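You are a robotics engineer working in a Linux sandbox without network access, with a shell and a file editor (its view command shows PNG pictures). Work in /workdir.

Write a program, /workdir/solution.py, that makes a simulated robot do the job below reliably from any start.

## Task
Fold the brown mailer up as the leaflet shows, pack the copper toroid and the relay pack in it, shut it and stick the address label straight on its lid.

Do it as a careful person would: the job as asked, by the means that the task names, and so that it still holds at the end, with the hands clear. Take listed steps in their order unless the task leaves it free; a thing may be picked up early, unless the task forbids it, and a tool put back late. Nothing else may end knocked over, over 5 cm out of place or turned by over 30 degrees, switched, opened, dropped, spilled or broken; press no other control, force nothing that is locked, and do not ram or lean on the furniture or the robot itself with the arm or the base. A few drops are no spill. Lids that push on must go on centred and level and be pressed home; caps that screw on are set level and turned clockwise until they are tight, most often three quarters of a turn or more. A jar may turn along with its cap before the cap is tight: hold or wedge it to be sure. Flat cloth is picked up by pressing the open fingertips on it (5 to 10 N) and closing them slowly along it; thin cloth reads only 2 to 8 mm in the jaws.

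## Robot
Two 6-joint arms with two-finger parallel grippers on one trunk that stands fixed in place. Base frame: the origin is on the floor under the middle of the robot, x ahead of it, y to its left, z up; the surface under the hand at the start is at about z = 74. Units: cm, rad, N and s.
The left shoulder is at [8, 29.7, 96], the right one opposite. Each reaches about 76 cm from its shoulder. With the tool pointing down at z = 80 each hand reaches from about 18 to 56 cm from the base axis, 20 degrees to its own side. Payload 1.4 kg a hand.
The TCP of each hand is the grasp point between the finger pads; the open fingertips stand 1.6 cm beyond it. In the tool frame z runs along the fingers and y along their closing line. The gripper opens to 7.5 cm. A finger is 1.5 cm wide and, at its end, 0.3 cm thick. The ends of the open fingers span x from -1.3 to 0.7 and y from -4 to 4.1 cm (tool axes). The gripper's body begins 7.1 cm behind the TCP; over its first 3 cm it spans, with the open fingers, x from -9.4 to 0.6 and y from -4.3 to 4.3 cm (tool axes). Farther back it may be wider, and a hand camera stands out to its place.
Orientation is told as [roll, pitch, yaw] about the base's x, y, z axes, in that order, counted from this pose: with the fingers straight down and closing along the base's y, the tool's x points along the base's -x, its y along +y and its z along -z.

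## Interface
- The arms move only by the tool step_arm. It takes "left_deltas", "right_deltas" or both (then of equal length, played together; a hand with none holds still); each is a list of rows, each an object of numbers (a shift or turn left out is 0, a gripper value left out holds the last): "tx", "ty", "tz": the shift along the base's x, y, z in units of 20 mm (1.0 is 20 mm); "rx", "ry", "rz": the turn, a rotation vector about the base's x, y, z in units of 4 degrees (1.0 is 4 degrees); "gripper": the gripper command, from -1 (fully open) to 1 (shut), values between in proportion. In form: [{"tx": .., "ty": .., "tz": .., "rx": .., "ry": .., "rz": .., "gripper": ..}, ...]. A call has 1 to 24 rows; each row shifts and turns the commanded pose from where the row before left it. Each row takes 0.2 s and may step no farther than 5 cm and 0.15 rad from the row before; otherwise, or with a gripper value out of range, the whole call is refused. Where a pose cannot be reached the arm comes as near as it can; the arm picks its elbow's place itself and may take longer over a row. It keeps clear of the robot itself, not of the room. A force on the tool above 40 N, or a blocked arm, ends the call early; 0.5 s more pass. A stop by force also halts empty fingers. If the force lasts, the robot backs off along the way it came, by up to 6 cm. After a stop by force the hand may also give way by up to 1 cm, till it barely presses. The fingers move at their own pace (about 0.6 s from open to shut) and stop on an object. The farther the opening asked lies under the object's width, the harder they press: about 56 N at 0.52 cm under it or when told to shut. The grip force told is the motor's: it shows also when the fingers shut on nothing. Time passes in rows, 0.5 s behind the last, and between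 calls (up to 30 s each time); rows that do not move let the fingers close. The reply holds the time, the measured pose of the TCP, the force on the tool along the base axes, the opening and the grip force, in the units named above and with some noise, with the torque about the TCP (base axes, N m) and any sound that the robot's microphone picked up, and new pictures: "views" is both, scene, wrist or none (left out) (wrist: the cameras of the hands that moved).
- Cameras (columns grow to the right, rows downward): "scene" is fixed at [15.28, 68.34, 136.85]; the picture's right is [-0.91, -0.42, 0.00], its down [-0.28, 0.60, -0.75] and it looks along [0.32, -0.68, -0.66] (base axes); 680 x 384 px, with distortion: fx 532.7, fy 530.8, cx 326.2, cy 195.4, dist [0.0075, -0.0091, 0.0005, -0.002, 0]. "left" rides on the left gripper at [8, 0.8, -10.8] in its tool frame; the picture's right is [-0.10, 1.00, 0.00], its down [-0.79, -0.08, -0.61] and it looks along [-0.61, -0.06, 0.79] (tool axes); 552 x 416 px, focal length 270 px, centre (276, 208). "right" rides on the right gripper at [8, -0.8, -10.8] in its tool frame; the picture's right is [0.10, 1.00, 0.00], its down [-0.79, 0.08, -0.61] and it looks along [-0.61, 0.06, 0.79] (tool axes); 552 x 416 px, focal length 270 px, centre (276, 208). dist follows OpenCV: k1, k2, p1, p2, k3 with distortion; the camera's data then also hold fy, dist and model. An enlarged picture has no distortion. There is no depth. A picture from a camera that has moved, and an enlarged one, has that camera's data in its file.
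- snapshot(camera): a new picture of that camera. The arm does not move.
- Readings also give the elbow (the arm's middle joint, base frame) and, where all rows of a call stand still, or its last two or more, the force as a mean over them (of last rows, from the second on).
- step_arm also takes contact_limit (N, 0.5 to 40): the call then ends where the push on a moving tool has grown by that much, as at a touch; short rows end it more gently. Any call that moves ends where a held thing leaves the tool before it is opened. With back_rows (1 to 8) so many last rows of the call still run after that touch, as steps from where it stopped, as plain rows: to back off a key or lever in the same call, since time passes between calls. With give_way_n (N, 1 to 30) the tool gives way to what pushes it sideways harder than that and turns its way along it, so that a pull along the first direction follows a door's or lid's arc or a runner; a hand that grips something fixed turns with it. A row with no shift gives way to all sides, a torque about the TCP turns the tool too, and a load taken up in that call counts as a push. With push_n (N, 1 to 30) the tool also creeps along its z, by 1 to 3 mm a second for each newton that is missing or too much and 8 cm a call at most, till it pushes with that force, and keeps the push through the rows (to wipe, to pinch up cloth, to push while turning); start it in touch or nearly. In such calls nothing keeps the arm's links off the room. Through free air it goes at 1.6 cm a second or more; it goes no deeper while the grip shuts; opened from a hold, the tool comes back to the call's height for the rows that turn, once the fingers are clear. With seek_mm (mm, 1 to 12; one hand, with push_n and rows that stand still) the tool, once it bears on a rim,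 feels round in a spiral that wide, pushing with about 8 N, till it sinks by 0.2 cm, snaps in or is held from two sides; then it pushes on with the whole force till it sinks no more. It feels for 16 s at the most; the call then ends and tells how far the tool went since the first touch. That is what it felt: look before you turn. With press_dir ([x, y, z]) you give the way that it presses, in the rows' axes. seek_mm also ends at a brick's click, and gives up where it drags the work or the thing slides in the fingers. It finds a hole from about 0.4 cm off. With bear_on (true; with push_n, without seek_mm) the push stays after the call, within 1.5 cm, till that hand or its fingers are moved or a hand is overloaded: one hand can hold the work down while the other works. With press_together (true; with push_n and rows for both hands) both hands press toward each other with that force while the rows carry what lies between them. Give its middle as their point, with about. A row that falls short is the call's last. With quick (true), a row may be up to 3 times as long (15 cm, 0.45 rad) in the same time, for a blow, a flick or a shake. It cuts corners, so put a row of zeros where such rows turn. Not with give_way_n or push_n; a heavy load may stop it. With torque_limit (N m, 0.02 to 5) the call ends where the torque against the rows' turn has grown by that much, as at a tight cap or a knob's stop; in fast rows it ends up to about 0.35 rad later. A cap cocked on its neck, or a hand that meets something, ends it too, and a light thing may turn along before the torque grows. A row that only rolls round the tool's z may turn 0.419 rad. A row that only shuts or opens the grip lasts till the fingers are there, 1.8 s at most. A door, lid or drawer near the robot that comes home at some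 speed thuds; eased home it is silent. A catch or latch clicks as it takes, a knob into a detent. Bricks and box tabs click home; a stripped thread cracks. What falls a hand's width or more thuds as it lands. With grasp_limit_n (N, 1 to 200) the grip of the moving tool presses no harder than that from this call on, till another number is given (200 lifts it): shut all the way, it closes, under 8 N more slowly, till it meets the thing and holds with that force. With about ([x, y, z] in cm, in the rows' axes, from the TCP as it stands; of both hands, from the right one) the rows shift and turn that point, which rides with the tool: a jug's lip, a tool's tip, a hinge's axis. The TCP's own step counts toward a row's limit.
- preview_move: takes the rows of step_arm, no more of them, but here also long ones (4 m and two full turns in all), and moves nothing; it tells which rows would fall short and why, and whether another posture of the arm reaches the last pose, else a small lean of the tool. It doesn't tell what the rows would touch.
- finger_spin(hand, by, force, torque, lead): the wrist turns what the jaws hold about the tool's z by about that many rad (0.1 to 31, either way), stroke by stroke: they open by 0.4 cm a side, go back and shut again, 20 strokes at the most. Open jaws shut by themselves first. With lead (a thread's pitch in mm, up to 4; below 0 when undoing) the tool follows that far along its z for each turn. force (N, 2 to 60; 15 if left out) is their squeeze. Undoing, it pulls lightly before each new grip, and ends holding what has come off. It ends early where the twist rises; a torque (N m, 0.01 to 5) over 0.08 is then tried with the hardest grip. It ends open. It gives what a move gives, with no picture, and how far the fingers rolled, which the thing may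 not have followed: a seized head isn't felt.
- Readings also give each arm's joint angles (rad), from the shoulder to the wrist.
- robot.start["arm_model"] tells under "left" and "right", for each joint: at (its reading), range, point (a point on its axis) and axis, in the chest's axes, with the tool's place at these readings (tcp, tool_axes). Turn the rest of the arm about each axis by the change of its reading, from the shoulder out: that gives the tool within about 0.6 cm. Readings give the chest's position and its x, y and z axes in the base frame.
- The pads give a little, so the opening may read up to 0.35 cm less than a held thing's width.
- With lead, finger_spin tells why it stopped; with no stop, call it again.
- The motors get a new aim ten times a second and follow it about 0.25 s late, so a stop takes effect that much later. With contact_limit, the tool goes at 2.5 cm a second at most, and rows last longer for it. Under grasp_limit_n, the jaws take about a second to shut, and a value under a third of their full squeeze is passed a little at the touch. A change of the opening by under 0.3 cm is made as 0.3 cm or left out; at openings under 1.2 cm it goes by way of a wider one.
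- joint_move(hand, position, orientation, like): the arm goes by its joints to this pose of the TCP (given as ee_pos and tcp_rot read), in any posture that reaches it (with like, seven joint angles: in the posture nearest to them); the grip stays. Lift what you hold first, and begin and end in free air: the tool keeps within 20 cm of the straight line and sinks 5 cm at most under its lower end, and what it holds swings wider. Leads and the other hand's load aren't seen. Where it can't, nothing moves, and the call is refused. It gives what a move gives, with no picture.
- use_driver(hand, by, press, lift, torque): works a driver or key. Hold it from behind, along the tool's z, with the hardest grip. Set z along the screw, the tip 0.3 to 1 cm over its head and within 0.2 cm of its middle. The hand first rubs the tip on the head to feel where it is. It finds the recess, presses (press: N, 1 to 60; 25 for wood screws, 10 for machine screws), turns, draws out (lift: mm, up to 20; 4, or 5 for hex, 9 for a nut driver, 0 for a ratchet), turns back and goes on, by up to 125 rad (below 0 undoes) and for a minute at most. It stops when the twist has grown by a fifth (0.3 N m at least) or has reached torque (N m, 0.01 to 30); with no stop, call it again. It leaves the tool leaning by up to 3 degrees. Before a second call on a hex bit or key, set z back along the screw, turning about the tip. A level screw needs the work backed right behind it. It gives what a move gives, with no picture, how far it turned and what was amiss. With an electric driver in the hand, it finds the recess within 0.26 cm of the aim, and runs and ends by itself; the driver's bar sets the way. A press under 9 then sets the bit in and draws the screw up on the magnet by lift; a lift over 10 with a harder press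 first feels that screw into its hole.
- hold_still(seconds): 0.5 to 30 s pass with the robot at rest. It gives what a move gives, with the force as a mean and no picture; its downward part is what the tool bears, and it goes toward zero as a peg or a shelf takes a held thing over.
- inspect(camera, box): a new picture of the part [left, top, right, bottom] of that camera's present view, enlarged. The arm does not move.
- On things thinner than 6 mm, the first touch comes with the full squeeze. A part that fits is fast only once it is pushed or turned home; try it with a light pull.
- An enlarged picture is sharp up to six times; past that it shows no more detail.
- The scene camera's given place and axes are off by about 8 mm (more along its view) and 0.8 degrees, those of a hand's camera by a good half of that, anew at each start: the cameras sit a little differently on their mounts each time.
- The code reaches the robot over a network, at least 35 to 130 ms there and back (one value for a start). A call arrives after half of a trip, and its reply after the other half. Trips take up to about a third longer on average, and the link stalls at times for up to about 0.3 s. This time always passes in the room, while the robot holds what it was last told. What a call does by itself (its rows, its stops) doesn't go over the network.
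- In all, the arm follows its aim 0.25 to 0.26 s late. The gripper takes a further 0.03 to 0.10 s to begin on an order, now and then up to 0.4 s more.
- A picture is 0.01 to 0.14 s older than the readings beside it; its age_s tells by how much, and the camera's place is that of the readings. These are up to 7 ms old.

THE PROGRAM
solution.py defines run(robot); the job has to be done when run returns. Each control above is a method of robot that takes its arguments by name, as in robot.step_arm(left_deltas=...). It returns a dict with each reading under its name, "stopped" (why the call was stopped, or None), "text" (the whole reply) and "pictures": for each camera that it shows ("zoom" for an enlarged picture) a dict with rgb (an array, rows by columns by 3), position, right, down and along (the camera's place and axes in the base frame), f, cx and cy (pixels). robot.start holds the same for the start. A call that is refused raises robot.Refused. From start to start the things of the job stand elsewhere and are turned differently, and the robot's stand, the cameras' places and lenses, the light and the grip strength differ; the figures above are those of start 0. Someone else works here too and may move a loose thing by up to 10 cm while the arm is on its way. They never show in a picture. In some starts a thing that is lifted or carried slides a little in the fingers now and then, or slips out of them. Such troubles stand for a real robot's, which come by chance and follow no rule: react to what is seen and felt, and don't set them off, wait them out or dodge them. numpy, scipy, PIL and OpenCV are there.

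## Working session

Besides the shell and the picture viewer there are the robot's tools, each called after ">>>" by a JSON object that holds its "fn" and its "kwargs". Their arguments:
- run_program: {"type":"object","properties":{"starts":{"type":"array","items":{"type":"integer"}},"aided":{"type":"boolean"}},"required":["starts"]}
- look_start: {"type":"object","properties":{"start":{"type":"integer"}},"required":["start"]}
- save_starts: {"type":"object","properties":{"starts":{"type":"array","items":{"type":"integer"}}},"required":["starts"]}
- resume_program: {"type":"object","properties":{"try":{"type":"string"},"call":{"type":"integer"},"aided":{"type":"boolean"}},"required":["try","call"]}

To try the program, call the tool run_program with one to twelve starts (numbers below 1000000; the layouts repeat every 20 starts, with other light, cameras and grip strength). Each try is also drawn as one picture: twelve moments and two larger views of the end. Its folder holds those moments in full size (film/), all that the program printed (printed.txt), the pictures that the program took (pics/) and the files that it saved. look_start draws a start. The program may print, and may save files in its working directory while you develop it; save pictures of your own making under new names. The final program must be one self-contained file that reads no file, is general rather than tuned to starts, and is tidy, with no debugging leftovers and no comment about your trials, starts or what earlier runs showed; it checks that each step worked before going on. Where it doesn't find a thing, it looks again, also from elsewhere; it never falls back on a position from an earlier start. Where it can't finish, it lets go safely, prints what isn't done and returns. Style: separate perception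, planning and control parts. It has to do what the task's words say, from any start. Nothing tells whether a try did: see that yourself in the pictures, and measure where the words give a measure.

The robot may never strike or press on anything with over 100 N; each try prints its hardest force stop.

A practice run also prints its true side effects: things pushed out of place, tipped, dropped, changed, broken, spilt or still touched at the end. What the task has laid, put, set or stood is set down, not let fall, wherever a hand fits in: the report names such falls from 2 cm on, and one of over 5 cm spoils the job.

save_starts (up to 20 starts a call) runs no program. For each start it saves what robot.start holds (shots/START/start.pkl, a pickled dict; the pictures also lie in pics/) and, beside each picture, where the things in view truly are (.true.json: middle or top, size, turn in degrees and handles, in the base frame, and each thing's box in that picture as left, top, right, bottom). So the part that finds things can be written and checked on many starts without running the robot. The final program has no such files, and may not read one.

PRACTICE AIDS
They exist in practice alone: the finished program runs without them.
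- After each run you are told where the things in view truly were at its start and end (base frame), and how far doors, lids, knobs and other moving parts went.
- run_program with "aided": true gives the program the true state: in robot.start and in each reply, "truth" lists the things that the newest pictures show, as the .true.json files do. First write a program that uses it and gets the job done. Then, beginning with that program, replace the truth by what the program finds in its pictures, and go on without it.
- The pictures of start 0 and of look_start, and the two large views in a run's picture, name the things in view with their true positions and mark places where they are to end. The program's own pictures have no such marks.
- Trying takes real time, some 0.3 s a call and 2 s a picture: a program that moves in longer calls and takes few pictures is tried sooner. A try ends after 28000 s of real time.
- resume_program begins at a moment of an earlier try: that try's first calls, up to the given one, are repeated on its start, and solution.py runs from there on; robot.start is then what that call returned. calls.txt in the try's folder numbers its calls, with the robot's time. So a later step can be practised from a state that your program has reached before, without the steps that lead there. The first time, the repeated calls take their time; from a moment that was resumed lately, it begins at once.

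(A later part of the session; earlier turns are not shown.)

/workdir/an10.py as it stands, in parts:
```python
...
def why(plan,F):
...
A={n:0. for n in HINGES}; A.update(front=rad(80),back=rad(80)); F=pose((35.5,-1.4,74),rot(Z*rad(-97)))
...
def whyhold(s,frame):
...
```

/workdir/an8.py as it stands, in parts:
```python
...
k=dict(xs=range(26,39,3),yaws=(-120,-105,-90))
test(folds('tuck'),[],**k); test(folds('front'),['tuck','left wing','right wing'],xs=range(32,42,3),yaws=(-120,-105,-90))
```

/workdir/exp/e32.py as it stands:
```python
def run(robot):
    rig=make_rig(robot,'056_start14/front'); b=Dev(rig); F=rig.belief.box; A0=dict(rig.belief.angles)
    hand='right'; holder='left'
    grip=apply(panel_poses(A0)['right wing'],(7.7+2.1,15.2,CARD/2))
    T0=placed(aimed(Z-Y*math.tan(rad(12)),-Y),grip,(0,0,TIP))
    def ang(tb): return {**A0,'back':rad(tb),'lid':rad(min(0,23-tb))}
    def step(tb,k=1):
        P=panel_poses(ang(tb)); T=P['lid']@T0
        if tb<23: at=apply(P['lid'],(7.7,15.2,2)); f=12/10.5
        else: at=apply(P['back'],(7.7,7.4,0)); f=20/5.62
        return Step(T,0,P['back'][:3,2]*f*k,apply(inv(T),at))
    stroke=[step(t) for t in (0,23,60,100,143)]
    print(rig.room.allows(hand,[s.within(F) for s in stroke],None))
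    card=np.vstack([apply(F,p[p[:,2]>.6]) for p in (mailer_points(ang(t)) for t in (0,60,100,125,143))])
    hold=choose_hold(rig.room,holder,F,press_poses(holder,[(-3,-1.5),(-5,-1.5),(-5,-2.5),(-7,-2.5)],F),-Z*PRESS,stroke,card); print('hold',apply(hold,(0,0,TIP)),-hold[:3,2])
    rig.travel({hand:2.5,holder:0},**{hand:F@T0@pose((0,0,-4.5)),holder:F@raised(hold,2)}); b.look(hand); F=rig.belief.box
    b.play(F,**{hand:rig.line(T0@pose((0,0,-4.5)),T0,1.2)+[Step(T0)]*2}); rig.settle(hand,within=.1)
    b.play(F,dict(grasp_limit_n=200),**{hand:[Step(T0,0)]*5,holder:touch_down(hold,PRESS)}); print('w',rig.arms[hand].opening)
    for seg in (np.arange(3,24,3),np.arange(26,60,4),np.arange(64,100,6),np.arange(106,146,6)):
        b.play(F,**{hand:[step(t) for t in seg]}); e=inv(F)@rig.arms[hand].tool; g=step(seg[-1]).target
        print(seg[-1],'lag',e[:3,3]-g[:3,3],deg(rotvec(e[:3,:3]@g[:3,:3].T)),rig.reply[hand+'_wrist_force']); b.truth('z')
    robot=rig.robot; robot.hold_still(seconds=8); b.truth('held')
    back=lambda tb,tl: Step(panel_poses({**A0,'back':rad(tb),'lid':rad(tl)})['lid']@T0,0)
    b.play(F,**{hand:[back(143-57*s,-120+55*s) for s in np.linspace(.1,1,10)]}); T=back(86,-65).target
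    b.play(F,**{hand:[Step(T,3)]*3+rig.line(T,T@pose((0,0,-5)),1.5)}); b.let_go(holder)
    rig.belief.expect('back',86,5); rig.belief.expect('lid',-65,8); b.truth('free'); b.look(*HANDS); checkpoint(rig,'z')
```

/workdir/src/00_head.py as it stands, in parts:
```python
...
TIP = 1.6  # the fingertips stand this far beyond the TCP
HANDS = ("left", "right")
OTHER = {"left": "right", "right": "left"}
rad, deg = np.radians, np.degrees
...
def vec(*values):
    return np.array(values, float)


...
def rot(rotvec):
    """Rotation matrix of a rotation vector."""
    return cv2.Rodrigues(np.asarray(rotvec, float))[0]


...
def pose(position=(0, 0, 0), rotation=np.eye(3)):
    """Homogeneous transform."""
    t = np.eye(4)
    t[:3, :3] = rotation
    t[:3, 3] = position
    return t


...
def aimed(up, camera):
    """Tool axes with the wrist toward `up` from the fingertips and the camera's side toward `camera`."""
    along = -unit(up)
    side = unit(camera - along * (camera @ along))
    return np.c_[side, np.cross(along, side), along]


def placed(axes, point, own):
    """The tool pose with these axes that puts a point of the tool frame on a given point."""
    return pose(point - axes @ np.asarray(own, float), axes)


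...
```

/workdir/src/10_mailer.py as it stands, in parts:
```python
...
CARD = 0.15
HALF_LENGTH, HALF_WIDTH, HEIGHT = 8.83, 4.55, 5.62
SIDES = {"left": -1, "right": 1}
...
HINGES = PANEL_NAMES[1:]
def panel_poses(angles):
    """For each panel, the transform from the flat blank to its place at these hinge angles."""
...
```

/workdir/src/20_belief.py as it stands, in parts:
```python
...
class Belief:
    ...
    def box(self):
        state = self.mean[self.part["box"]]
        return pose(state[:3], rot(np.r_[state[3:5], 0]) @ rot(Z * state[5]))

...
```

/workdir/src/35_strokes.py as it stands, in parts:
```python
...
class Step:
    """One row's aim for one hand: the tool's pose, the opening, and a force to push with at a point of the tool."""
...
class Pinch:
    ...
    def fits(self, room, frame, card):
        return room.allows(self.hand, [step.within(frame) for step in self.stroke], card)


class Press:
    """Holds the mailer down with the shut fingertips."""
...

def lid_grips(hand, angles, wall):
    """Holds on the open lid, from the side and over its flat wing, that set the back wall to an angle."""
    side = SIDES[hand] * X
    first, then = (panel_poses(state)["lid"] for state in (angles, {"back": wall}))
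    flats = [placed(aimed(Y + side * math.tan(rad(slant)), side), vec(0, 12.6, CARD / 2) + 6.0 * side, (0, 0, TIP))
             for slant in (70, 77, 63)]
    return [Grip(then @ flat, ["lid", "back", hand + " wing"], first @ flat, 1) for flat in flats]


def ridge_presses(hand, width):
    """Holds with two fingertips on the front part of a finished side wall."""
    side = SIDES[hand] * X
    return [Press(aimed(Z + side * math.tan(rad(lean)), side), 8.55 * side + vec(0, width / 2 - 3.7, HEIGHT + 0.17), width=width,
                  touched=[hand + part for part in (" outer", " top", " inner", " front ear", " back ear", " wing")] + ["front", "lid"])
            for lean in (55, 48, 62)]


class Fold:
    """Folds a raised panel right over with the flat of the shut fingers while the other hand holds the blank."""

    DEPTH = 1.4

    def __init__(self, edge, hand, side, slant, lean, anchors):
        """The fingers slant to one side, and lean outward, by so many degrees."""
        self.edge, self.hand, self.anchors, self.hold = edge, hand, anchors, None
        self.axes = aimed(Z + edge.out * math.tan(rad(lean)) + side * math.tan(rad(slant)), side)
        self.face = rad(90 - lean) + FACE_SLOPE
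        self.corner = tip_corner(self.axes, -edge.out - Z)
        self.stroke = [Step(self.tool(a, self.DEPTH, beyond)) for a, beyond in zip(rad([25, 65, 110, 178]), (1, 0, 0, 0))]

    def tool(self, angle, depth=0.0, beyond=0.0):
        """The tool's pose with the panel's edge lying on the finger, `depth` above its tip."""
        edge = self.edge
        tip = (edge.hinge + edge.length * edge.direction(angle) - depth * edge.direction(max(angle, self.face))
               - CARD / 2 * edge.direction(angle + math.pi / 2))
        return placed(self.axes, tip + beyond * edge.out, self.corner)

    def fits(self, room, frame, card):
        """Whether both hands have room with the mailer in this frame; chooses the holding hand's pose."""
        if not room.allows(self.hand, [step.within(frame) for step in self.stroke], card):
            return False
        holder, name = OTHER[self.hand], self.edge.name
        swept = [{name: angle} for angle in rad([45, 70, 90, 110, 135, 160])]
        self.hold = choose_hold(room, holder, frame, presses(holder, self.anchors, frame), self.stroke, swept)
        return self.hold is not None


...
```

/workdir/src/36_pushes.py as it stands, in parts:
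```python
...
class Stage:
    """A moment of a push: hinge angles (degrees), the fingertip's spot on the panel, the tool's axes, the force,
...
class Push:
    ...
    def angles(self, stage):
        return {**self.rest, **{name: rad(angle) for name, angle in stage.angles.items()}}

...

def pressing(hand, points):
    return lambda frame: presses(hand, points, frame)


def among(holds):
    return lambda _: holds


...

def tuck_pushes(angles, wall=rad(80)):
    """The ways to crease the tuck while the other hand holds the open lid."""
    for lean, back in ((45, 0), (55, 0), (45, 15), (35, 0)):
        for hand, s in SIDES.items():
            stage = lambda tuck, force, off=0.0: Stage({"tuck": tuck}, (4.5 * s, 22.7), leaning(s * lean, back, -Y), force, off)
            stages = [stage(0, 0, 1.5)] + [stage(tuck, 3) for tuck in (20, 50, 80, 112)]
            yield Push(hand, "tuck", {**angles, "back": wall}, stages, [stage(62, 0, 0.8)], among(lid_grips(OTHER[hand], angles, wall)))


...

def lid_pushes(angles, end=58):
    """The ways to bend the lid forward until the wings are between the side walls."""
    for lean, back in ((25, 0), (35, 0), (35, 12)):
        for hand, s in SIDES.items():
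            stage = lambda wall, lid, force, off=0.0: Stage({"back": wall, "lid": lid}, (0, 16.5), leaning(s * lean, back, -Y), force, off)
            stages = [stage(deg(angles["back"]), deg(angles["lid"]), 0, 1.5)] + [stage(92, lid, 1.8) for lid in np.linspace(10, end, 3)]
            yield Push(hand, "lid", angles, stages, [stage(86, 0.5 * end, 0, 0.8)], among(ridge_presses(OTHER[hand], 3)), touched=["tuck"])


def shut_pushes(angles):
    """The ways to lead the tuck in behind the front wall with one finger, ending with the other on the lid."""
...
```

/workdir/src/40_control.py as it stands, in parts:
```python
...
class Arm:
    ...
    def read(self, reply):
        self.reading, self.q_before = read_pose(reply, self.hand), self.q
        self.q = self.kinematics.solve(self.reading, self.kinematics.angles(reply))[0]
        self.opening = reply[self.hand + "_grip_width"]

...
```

View /workdir/v/a.jpg

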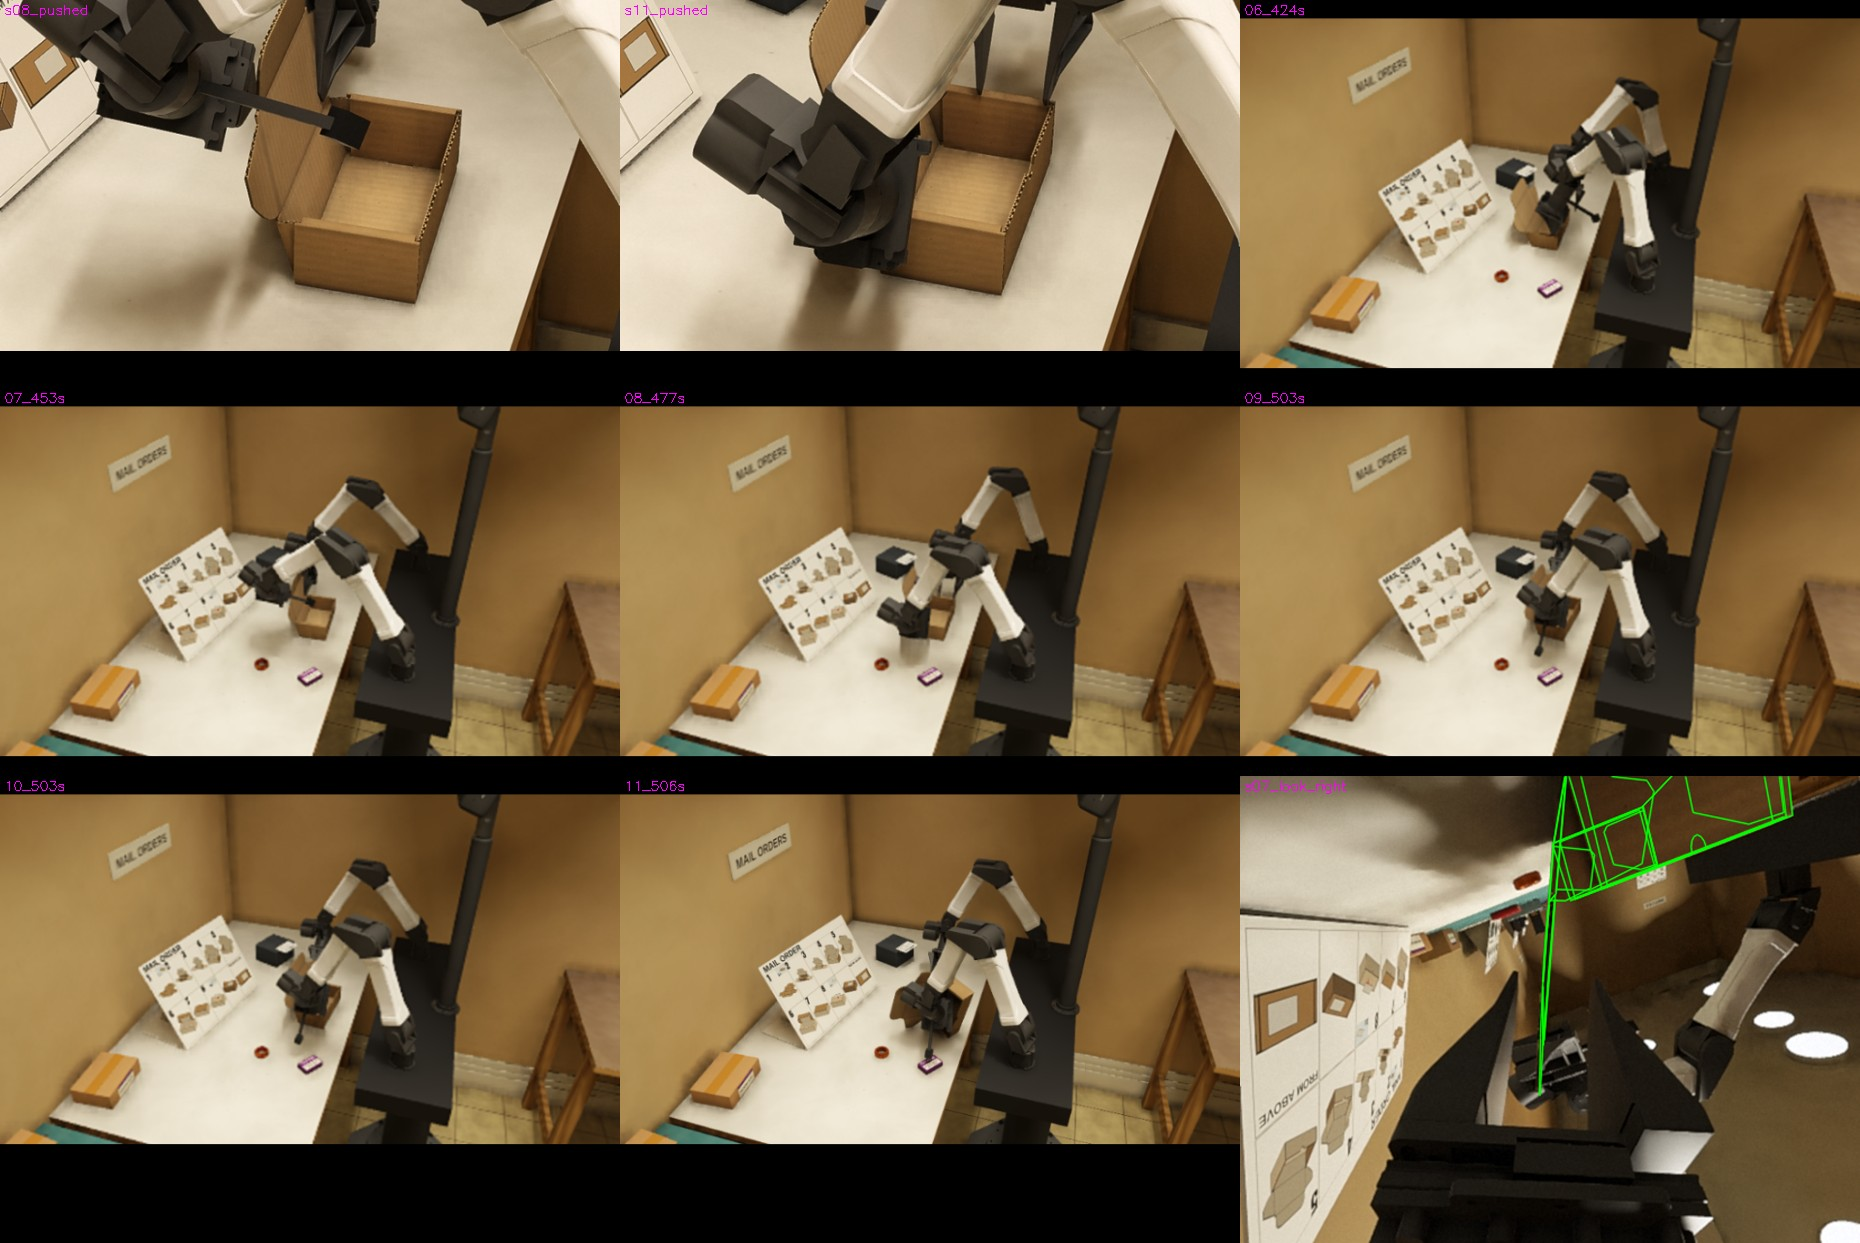

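```bash
cd /workdir
python3 - <<'E'
s=open('src/35_strokes.py').read()
old=s[s.index("def lid_grips"):s.index("class Fold:")]
new='''def ridge_presses(hand):
    """Light holds with the fingers' slanted edges, or their flat, across the front part of a finished side wall."""
    side = SIDES[hand] * X
    touched = [hand + part for part in (" outer", " top", " inner", " front ear", " back ear", " wing")] + ["front", "lid"]
    forks = [Press(rot(Z * rad(turn) * side[0]) @ aimed(Z + side * math.tan(rad(42)), -side), 8.25 * side + vec(0, -2.3, HEIGHT + 0.17), 8, 2.7, touched)
             for turn in (0, 10, 20)]
    return forks + [Press(aimed(Z + side * math.tan(rad(lean)), -Y), 8.2 * side + vec(0, -2.3, HEIGHT + 0.17), 6, 0, touched) for lean in (70, 76)]


'''
s=s.replace(old,new)
open('src/35_strokes.py','w').write(s)
s=open('src/36_pushes.py').read()
old=s[s.index("def tuck_pushes"):s.index("def lid_pushes")]
new='''def swing(hand, name, angles, spot, axes, wall, end, rest):
    """Takes a panel where it stands, turns it to an angle with the back wall at another, and lets it back to rest."""
    start = [deg(angles[part]) for part in ("back", name)]
    stage = lambda back, angle, width: Stage({"back": back, name: angle}, spot, axes, 0, 0, width)
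    return Swing(hand, name, angles, [stage(*start, 3), stage(*start, 0), stage(wall, end / 2, 0), stage(wall, end, 0)],
                 [stage(wall, rest, 0), stage(wall, rest, 2)], among(ridge_presses(OTHER[hand])), touched=["lid"])


def wing_swings(side, angles):
    """The ways to crease a wing while the lid stands open."""
    s = SIDES[side]
    for end in (155, 146):
        for wall in (80, 70, 62):
            for slant in (52, 58):
                yield swing(side, side + " wing", angles, (10.9 * s, 15.0), aimed(Y + s * X * math.tan(rad(slant)), s * X), wall, end, 90)


def tuck_swings(angles):
    """The ways to crease the tuck while the lid stands open."""
    for end in (108, 100, 92):
        for slant in (55, 62):
            for hand, s in SIDES.items():
                yield swing(hand, "tuck", angles, (2.5 * s, 21.2), aimed(Y + s * X * math.tan(rad(slant)), s * X), 61, end, 0.58 * end)


'''
s=s.replace(old,new).replace("ridge_presses(OTHER[hand], 3)","ridge_presses(OTHER[hand])")
s=s.replace('''def pressing(hand''','''class Swing(Push):
    """Turns a panel that is gripped by its faces; the stages give the tool's axes in the flat blank."""

    def step(self, stage, more=0.0):
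        panel = panel_poses(self.angles(stage))[self.panel]
        return Step(panel @ placed(stage.axes, vec(*stage.spot, CARD / 2), (0, 0, TIP)), stage.width)


def pressing(hand''')
open('src/36_pushes.py','w').write(s)
E
sed -i 's/\[:4\]:/[:6]:/' an10.py
cat > an15.py <<'E'
from an10 import *
A.update(front=rad(88),back=rad(65)); A.update({n:rad(89) for n in HINGES if any(k in n for k in ('ear','outer','top','inner'))})
def m(ways,F): return ''.join(str(p.holds(F).index(p.hold)) if p.fits(room,F,None) else '.' for p in ways)
for x,yaw in ((42,-90),(40,-90),(37,-90),(34,-90)):
  F=pose((x,-.8,74),rot(Z*rad(yaw))); print('==',x,end=' ')
  B=dict(A)
  for side in HANDS: print(side,m(wing_swings(side,B),F),end=' '); B.update({side+' wing':rad(90),'back':rad(76)})
  print('tuck',m(tuck_swings(B),F),end=' ')
  B.update(tuck=rad(58),back=rad(65))
  print('lid',m(lid_pushes(B),F),end=' ')
  B.update(lid=rad(32),back=rad(86))
  print('shut',m(shut_pushes(B),F))
F=pose((40,-.8,74),rot(Z*rad(-90)))
for p in list(wing_swings('left',A))[:4:3]: why(p,F); whyhold(p,F)
B=dict(A); B.update({'left wing':rad(90),'right wing':rad(90),'back':rad(76)})
for p in list(tuck_swings(B))[4:8:2]: why(p,F)
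whyhold(p,F)
E
python3 an15.py
```

```text
== 42 left ............ right ............ tuck ..........00 lid ...... shut 111111
== 40 left ............ right ............ tuck ....00..0000 lid ....00 shut 111111
== 37 left ............ right ............ tuck ....00..0000 lid ...000 shut 111111
== 34 left ............ right ............ tuck ....00..0000 lid 000000 shut 111111
left margin -33.0 lee -6.6 cmd -6.6 [4.2, 3.9, 3.8, 3.7, 3.5, 2.9, -0.3] ('tuck', 54) fits False
     hold q [ 11.  32. 125.  13.  49. 104.] lee [2.8 2.8] (6.0, 'back', 23) arm -0.0
     hold q [ 10.  37. 115.  28.  48.  90.] lee [5.6 5.6] (5.8, 'back', 27) arm -0.0
     hold q [ 10.  43. 103.  42.  49.  77.] lee [6.7 8.1] (5.2, 'back', 30) arm 0.1
     hold q [  6.  44. 118.   1.  21.  18.] lee [3.8 3.8] (5.5, 'back', 10) arm 1.5
     hold q [  5.  48. 119.  -7.  15.  22.] lee [2.6 2.6] (5.5, 'back', 10) arm 2.0
left margin -33.0 lee -6.6 cmd -6.6 [4.5, 4.2, 4.1, 4.0, 3.8, 3.2, 0.0] ('tuck', 54) fits False
     hold q [ 11.  32. 125.  13.  49. 104.] lee [2.8 2.8] (6.8, 'back', 23) arm -0.6
     hold q [ 10.  37. 115.  28.  48.  90.] lee [5.6 5.6] (6.6, 'back', 25) arm -1.1
     hold q [ 10.  43. 103.  42.  49.  77.] lee [6.7 8.1] (6.0, 'back', 30) arm -1.4
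     hold q [  6.  44. 118.   1.  21.  18.] lee [3.8 3.8] (6.3, 'back', 10) arm 1.0
     hold q [  5.  48. 119.  -7.  15.  22.] lee [2.6 2.6] (6.2, 'back', 10) arm 1.3
left margin 7.0 lee 1.3 cmd 1.3 [4.4, 4.4, 4.4, 4.4, 4.0, 2.4, 0.3] ('left wing', 17) fits True
left margin 16.0 lee 3.2 cmd 3.2 [4.3, 4.3, 4.3, 4.2, 3.6, 2.0, -0.2] ('left wing', 17) fits False
     hold q [ 11.  32. 125.  13.  49. 104.] lee [2.8 2.8] (6.3, 'back', 23) arm 13.7
     hold q [ 10.  37. 115.  28.  48.  90.] lee [5.6 5.6] (6.1, 'back', 27) arm 13.5
     hold q [ 10.  43. 103.  42.  49.  77.] lee [6.7 8.1] (5.5, 'back', 30) arm 13.3
     hold q [  6.  44. 118.   1.  21.  18.] lee [3.8 3.8] (5.8, 'back', 10) arm 14.8
     hold q [  5.  48. 119.  -7.  15.  22.] lee [2.6 2.6] (5.8, 'back', 10) arm 14.8
```

```bash
cd /workdir && wc -l src/*.py exp/dev.py exp/skills.py && ls
```

```text
  165 src/00_head.py
   86 src/10_mailer.py
  272 src/20_belief.py
  134 src/30_reach.py
   79 src/32_routes.py
  234 src/35_strokes.py
  203 src/36_pushes.py
  201 src/40_control.py
  270 src/50_folding.py
   73 exp/dev.py
   36 exp/skills.py
 1753 total
an1.py
an10.py
an11.py
an12.py
an13.py
an14.py
an15.py
an16.py
an2.py
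an3.py
an4.py
an5.py
an6.py
an7.py
an8.py
an9.py
build.py
calfit.py
calmodel.py
coll.pkl
collx.npy
exp
geo0.py
kp.py
last.sh
lay.py
mont.py
old
pics
reach.py
rect.py
runs
shots
solution.py
src
start0
v
```

```bash
cd /workdir && cat src/00_head.py src/10_mailer.py
```

```text
"""Folds a roll-end mailer, packs it, shuts it and labels it. Units: cm, rad, N, s."""
import math
import re

import cv2
import numpy as np
from scipy.optimize import least_squares
from scipy.spatial import cKDTree
from scipy.spatial.transform import Rotation

# ---------------------------------------------------------------- geometry

X, Y, Z = np.eye(3)
TOOL_DOWN = np.diag([-1.0, 1.0, -1.0])
TABLE_Z = 74.0
TIP = 1.6  # the fingertips stand this far beyond the TCP
HANDS = ("left", "right")
OTHER = {"left": "right", "right": "left"}
rad, deg = np.radians, np.degrees


class Trouble(Exception):
    """A step did not work out."""


def vec(*values):
    return np.array(values, float)


def unit(v):
    v = np.asarray(v, float)
    return v / np.linalg.norm(v)


def rot(rotvec):
    """Rotation matrix of a rotation vector."""
    return cv2.Rodrigues(np.asarray(rotvec, float))[0]


def rotvec(matrix):
    return Rotation.from_matrix(matrix).as_rotvec()


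def pose(position=(0, 0, 0), rotation=np.eye(3)):
    """Homogeneous transform."""
    t = np.eye(4)
    t[:3, :3] = rotation
    t[:3, 3] = position
    return t


def inv(t):
    return pose(-t[:3, :3].T @ t[:3, 3], t[:3, :3].T)


def apply(t, points):
    return np.asarray(points, float) @ t[:3, :3].T + t[:3, 3]


def turn_about(point, turn):
    """Transform that turns by a rotation vector about a point."""
    r = rot(turn)
    return pose(point - r @ point, r)


def blend(a, b, share):
    """The pose that lies a share of the way from a to b."""
    turn = rotvec(b[:3, :3] @ a[:3, :3].T)
    return pose(a[:3, 3] + share * (b[:3, 3] - a[:3, 3]), rot(share * turn) @ a[:3, :3])


def gap(a, b):
    """Distance and angle between two poses."""
    return np.linalg.norm(a[:3, 3] - b[:3, 3]), np.linalg.norm(rotvec(a[:3, :3] @ b[:3, :3].T))


def wrap(angle):
    return (angle + math.pi) % (2 * math.pi) - math.pi


def inside_polygon(polygon, points):
    a, b = polygon[:, :2], np.roll(polygon[:, :2], -1, 0)
    x, y = points[:, :1], points[:, 1:2]
    crossing = (b[:, 0] - a[:, 0]) * (y - a[:, 1]) / (b[:, 1] - a[:, 1] + 1e-12) + a[:, 0]
    return np.sum(((a[:, 1] > y) != (b[:, 1] > y)) & (x < crossing), 1) % 2 == 1


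def aimed(up, camera):
    """Tool axes with the wrist toward `up` from the fingertips and the camera's side toward `camera`."""
    along = -unit(up)
    side = unit(camera - along * (camera @ along))
    return np.c_[side, np.cross(along, side), along]


def placed(axes, point, own):
    """The tool pose with these axes that puts a point of the tool frame on a given point."""
    return pose(point - axes @ np.asarray(own, float), axes)


def heading(angle):
    return vec(math.cos(angle), math.sin(angle), 0)


def read_pose(reply, hand):
    angles = Rotation.from_euler("xyz", reply[hand + "_tcp_rot"])
    return pose(reply[hand + "_ee_pos"], angles.as_matrix() @ TOOL_DOWN)


class Kinematics:
    """Forward and inverse kinematics of one arm, in the base frame."""

    JOINTS = [0, 1, 3, 4, 5, 6]
    STIFFNESS = vec(80, 80, 80, 10, 10, 10) * 100  # N cm / rad
    FLEX = 0.14  # share of a joint's give that its reading does not show
    LONGEST_LEAD = 9.5  # with its command farther off, an arm counts as blocked

    def __init__(self, start, hand):
        model = start["arm_model"][hand]
        chest = pose(start["chest position"], np.array(start["chest axes"]).T)
        pick = lambda key: np.array(model[key], float)[self.JOINTS]
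        self.hand = hand
        self.rest = pick("at")
        self.limits = pick("range")
        self.points = apply(chest, pick("point"))
        self.axes = np.array([unit(chest[:3, :3] @ a) for a in pick("axis")])
        tool = Rotation.from_matrix(np.array(model["tool_axes"]).T).as_matrix()
        self.tool = chest @ pose(model["tcp"], tool)

    def angles(self, reply):
        return np.array(reply[self.hand + "_joint angles"])[self.JOINTS]

    def chain(self, q):
        """Tool pose, and a point and the axis of each joint."""
        t, points, axes = np.eye(4), [], []
        for point, axis, turn in zip(self.points, self.axes, q - self.rest):
            points.append(apply(t, point))
            axes.append(t[:3, :3] @ axis)
            t = t @ turn_about(point, axis * turn)
        return t @ self.tool, np.array(points), np.array(axes)

    def jacobian(self, q):
        tool, points, axes = self.chain(q)
        return tool, np.vstack([np.cross(axes, tool[:3, 3] - points).T, axes.T])

    def solve(self, target, seed, steps=30):
        """Joint angles nearest to the target within the limits, and the miss in cm."""
        q = np.array(seed, float)
        weight = vec(1, 1, 1, 15, 15, 15)
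        for _ in range(steps):
            tool, jac = self.jacobian(q)
            miss = weight * np.r_[target[:3, 3] - tool[:3, 3], rotvec(target[:3, :3] @ tool[:3, :3].T)]
            if np.linalg.norm(miss) < 0.01:
                break
            jac = jac * weight[:, None]
            step = np.linalg.solve(jac.T @ jac + 0.5 * np.eye(6), jac.T @ miss)
            step *= min(1.0, 0.5 / np.abs(step).max())
            q = np.clip(q + step, *self.limits.T)
        return q, np.linalg.norm(miss)

    def lead(self, q, force, at=(0, 0, TIP)):
        """How far the soft joints' commands must lie beyond q for the fingertips to push with a force."""
        tool, points, axes = self.chain(q)
        levers = np.cross(axes, apply(tool, at) - points)
        lead = levers @ force / self.STIFFNESS * (1 + self.FLEX)
        return lead * min(1.0, self.LONGEST_LEAD / (np.linalg.norm(lead @ levers) + 1e-9))
# ---------------------------------------------------------------- the mailer's shape
# Its frame: origin under the middle of the base, x to the right, y to the back, z up.

CARD = 0.15
HALF_LENGTH, HALF_WIDTH, HEIGHT = 8.83, 4.55, 5.62
SIDES = {"left": -1, "right": 1}


def _mirrored(half):
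    return half + [(-u, v) for u, v in reversed(half)]


def _panels():
    """name: (parent, point on the hinge, hinge axis, outline when flat)."""
    notch = [(1.1 * math.cos(a), -10.2 + 1.1 * math.sin(a)) for a in rad([0, 25, 50, 77])]
    tuck = [(5.07 + 2.2 * math.cos(a), 21.82 + 2.2 * math.sin(a)) for a in rad([0, 22.5, 45, 67.5, 90])]
    panels = {
        "base": (None, (0, 0), X, _mirrored([(8.83, -4.55), (8.83, 4.55)])),
        "front": ("base", (0, -4.55), -X, _mirrored(notch[::-1] + [(8.6, -10.2), (8.6, -4.55)])),
        "back": ("base", (0, 4.55), X, _mirrored([(8.6, 4.55), (8.6, 10.17)])),
        "lid": ("back", (0, 10.17), X, _mirrored([(7.8, 10.17), (7.8, 18.98)])),
        "tuck": ("lid", (0, 18.88), X, _mirrored([(7.27, 18.88)] + tuck)),
    }
    ear = [(8.5, 4.9), (12.25, 4.9), (12.66, 5.3), (12.66, 8.39), (10.2, 9.85), (8.5, 9.97)]
    wing = [(7.7, 10.45), (8.6, 10.6), (9.6, 11.08), (10.64, 11.92), (11.6, 13.0), (12.44, 14.2), (12.44, 16.62),
            (7.7, 18.42)]
    for side, s in SIDES.items():
        def add(name, parent, outline, hinge):
            points = [(s * u, v) for u, v in outline]
            panels[side + " " + name] = (parent, (s * hinge, 0), -s * Y, points[::s])
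        add("outer", "base", [(8.83, -4.72), (14.52, -4.72), (14.52, 4.72), (8.83, 4.72)], 8.83)
        add("top", side + " outer", [(14.44, -4.3), (15.11, -4.3), (15.11, 4.3), (14.44, 4.3)], 14.44)
        add("inner", side + " top", [(15.11, -4.28), (20.58, -4.02), (20.58, 4.02), (15.11, 4.28)], 15.11)
        add("back ear", "back", ear, 8.5)
        add("front ear", "front", [(u, -v) for u, v in reversed(ear)], 8.5)
        add("wing", "lid", wing, 7.7)
    return {name: (parent, vec(*hinge, CARD / 2), axis, np.array([(u, v, CARD / 2) for u, v in outline]))
            for name, (parent, hinge, axis, outline) in panels.items()}


PANELS = _panels()
PANEL_NAMES = list(PANELS)
HINGES = PANEL_NAMES[1:]


def panel_poses(angles):
    """For each panel, the transform from the flat blank to its place at these hinge angles."""
    poses = {"base": np.eye(4)}
    for name in HINGES:
        parent, point, axis, _ = PANELS[name]
        angle = angles.get(name, 0.0)
        poses[name] = poses[parent] @ turn_about(point, axis * angle) if angle else poses[parent]
    return poses


def family(name):
    """A panel and all that hang on it."""
    return [name] + [member for child in HINGES if PANELS[child][0] == name for member in family(child)]


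def _scatter(outline, spacing=0.8):
    edge = [a + (b - a) * share for a, b in zip(outline, np.roll(outline, -1, 0))
            for share in np.arange(0, 1, spacing / np.linalg.norm(b - a))]
    low, high = outline.min(0), outline.max(0)
    grid = np.array([(u, v, low[2]) for u in np.arange(low[0], high[0], spacing) for v in np.arange(low[1], high[1], spacing)])
    return np.vstack([edge, grid[inside_polygon(outline, grid)]])


PANEL_POINTS = {name: _scatter(panel[3]) for name, panel in PANELS.items()}


def mailer_points(angles, names=PANEL_NAMES):
    """Points all over the named panels at these hinge angles."""
    poses = panel_poses(angles)
    return np.vstack([apply(poses[name], PANEL_POINTS[name]) for name in names])


def lies_flat(spot, angles):
    """Whether this spot of the blank still lies on the table."""
    poses, point = panel_poses(angles), vec(*spot, CARD / 2)[None]
    return any(inside_polygon(PANELS[name][3], point)[0] and apply(poses[name], point)[0, 2] < 0.6 for name in PANELS)


def slope(angles, name):
    """How far a panel has turned from the table."""
    return 0.0 if name == "base" else angles[name] + slope(angles, PANELS[name][0])
```

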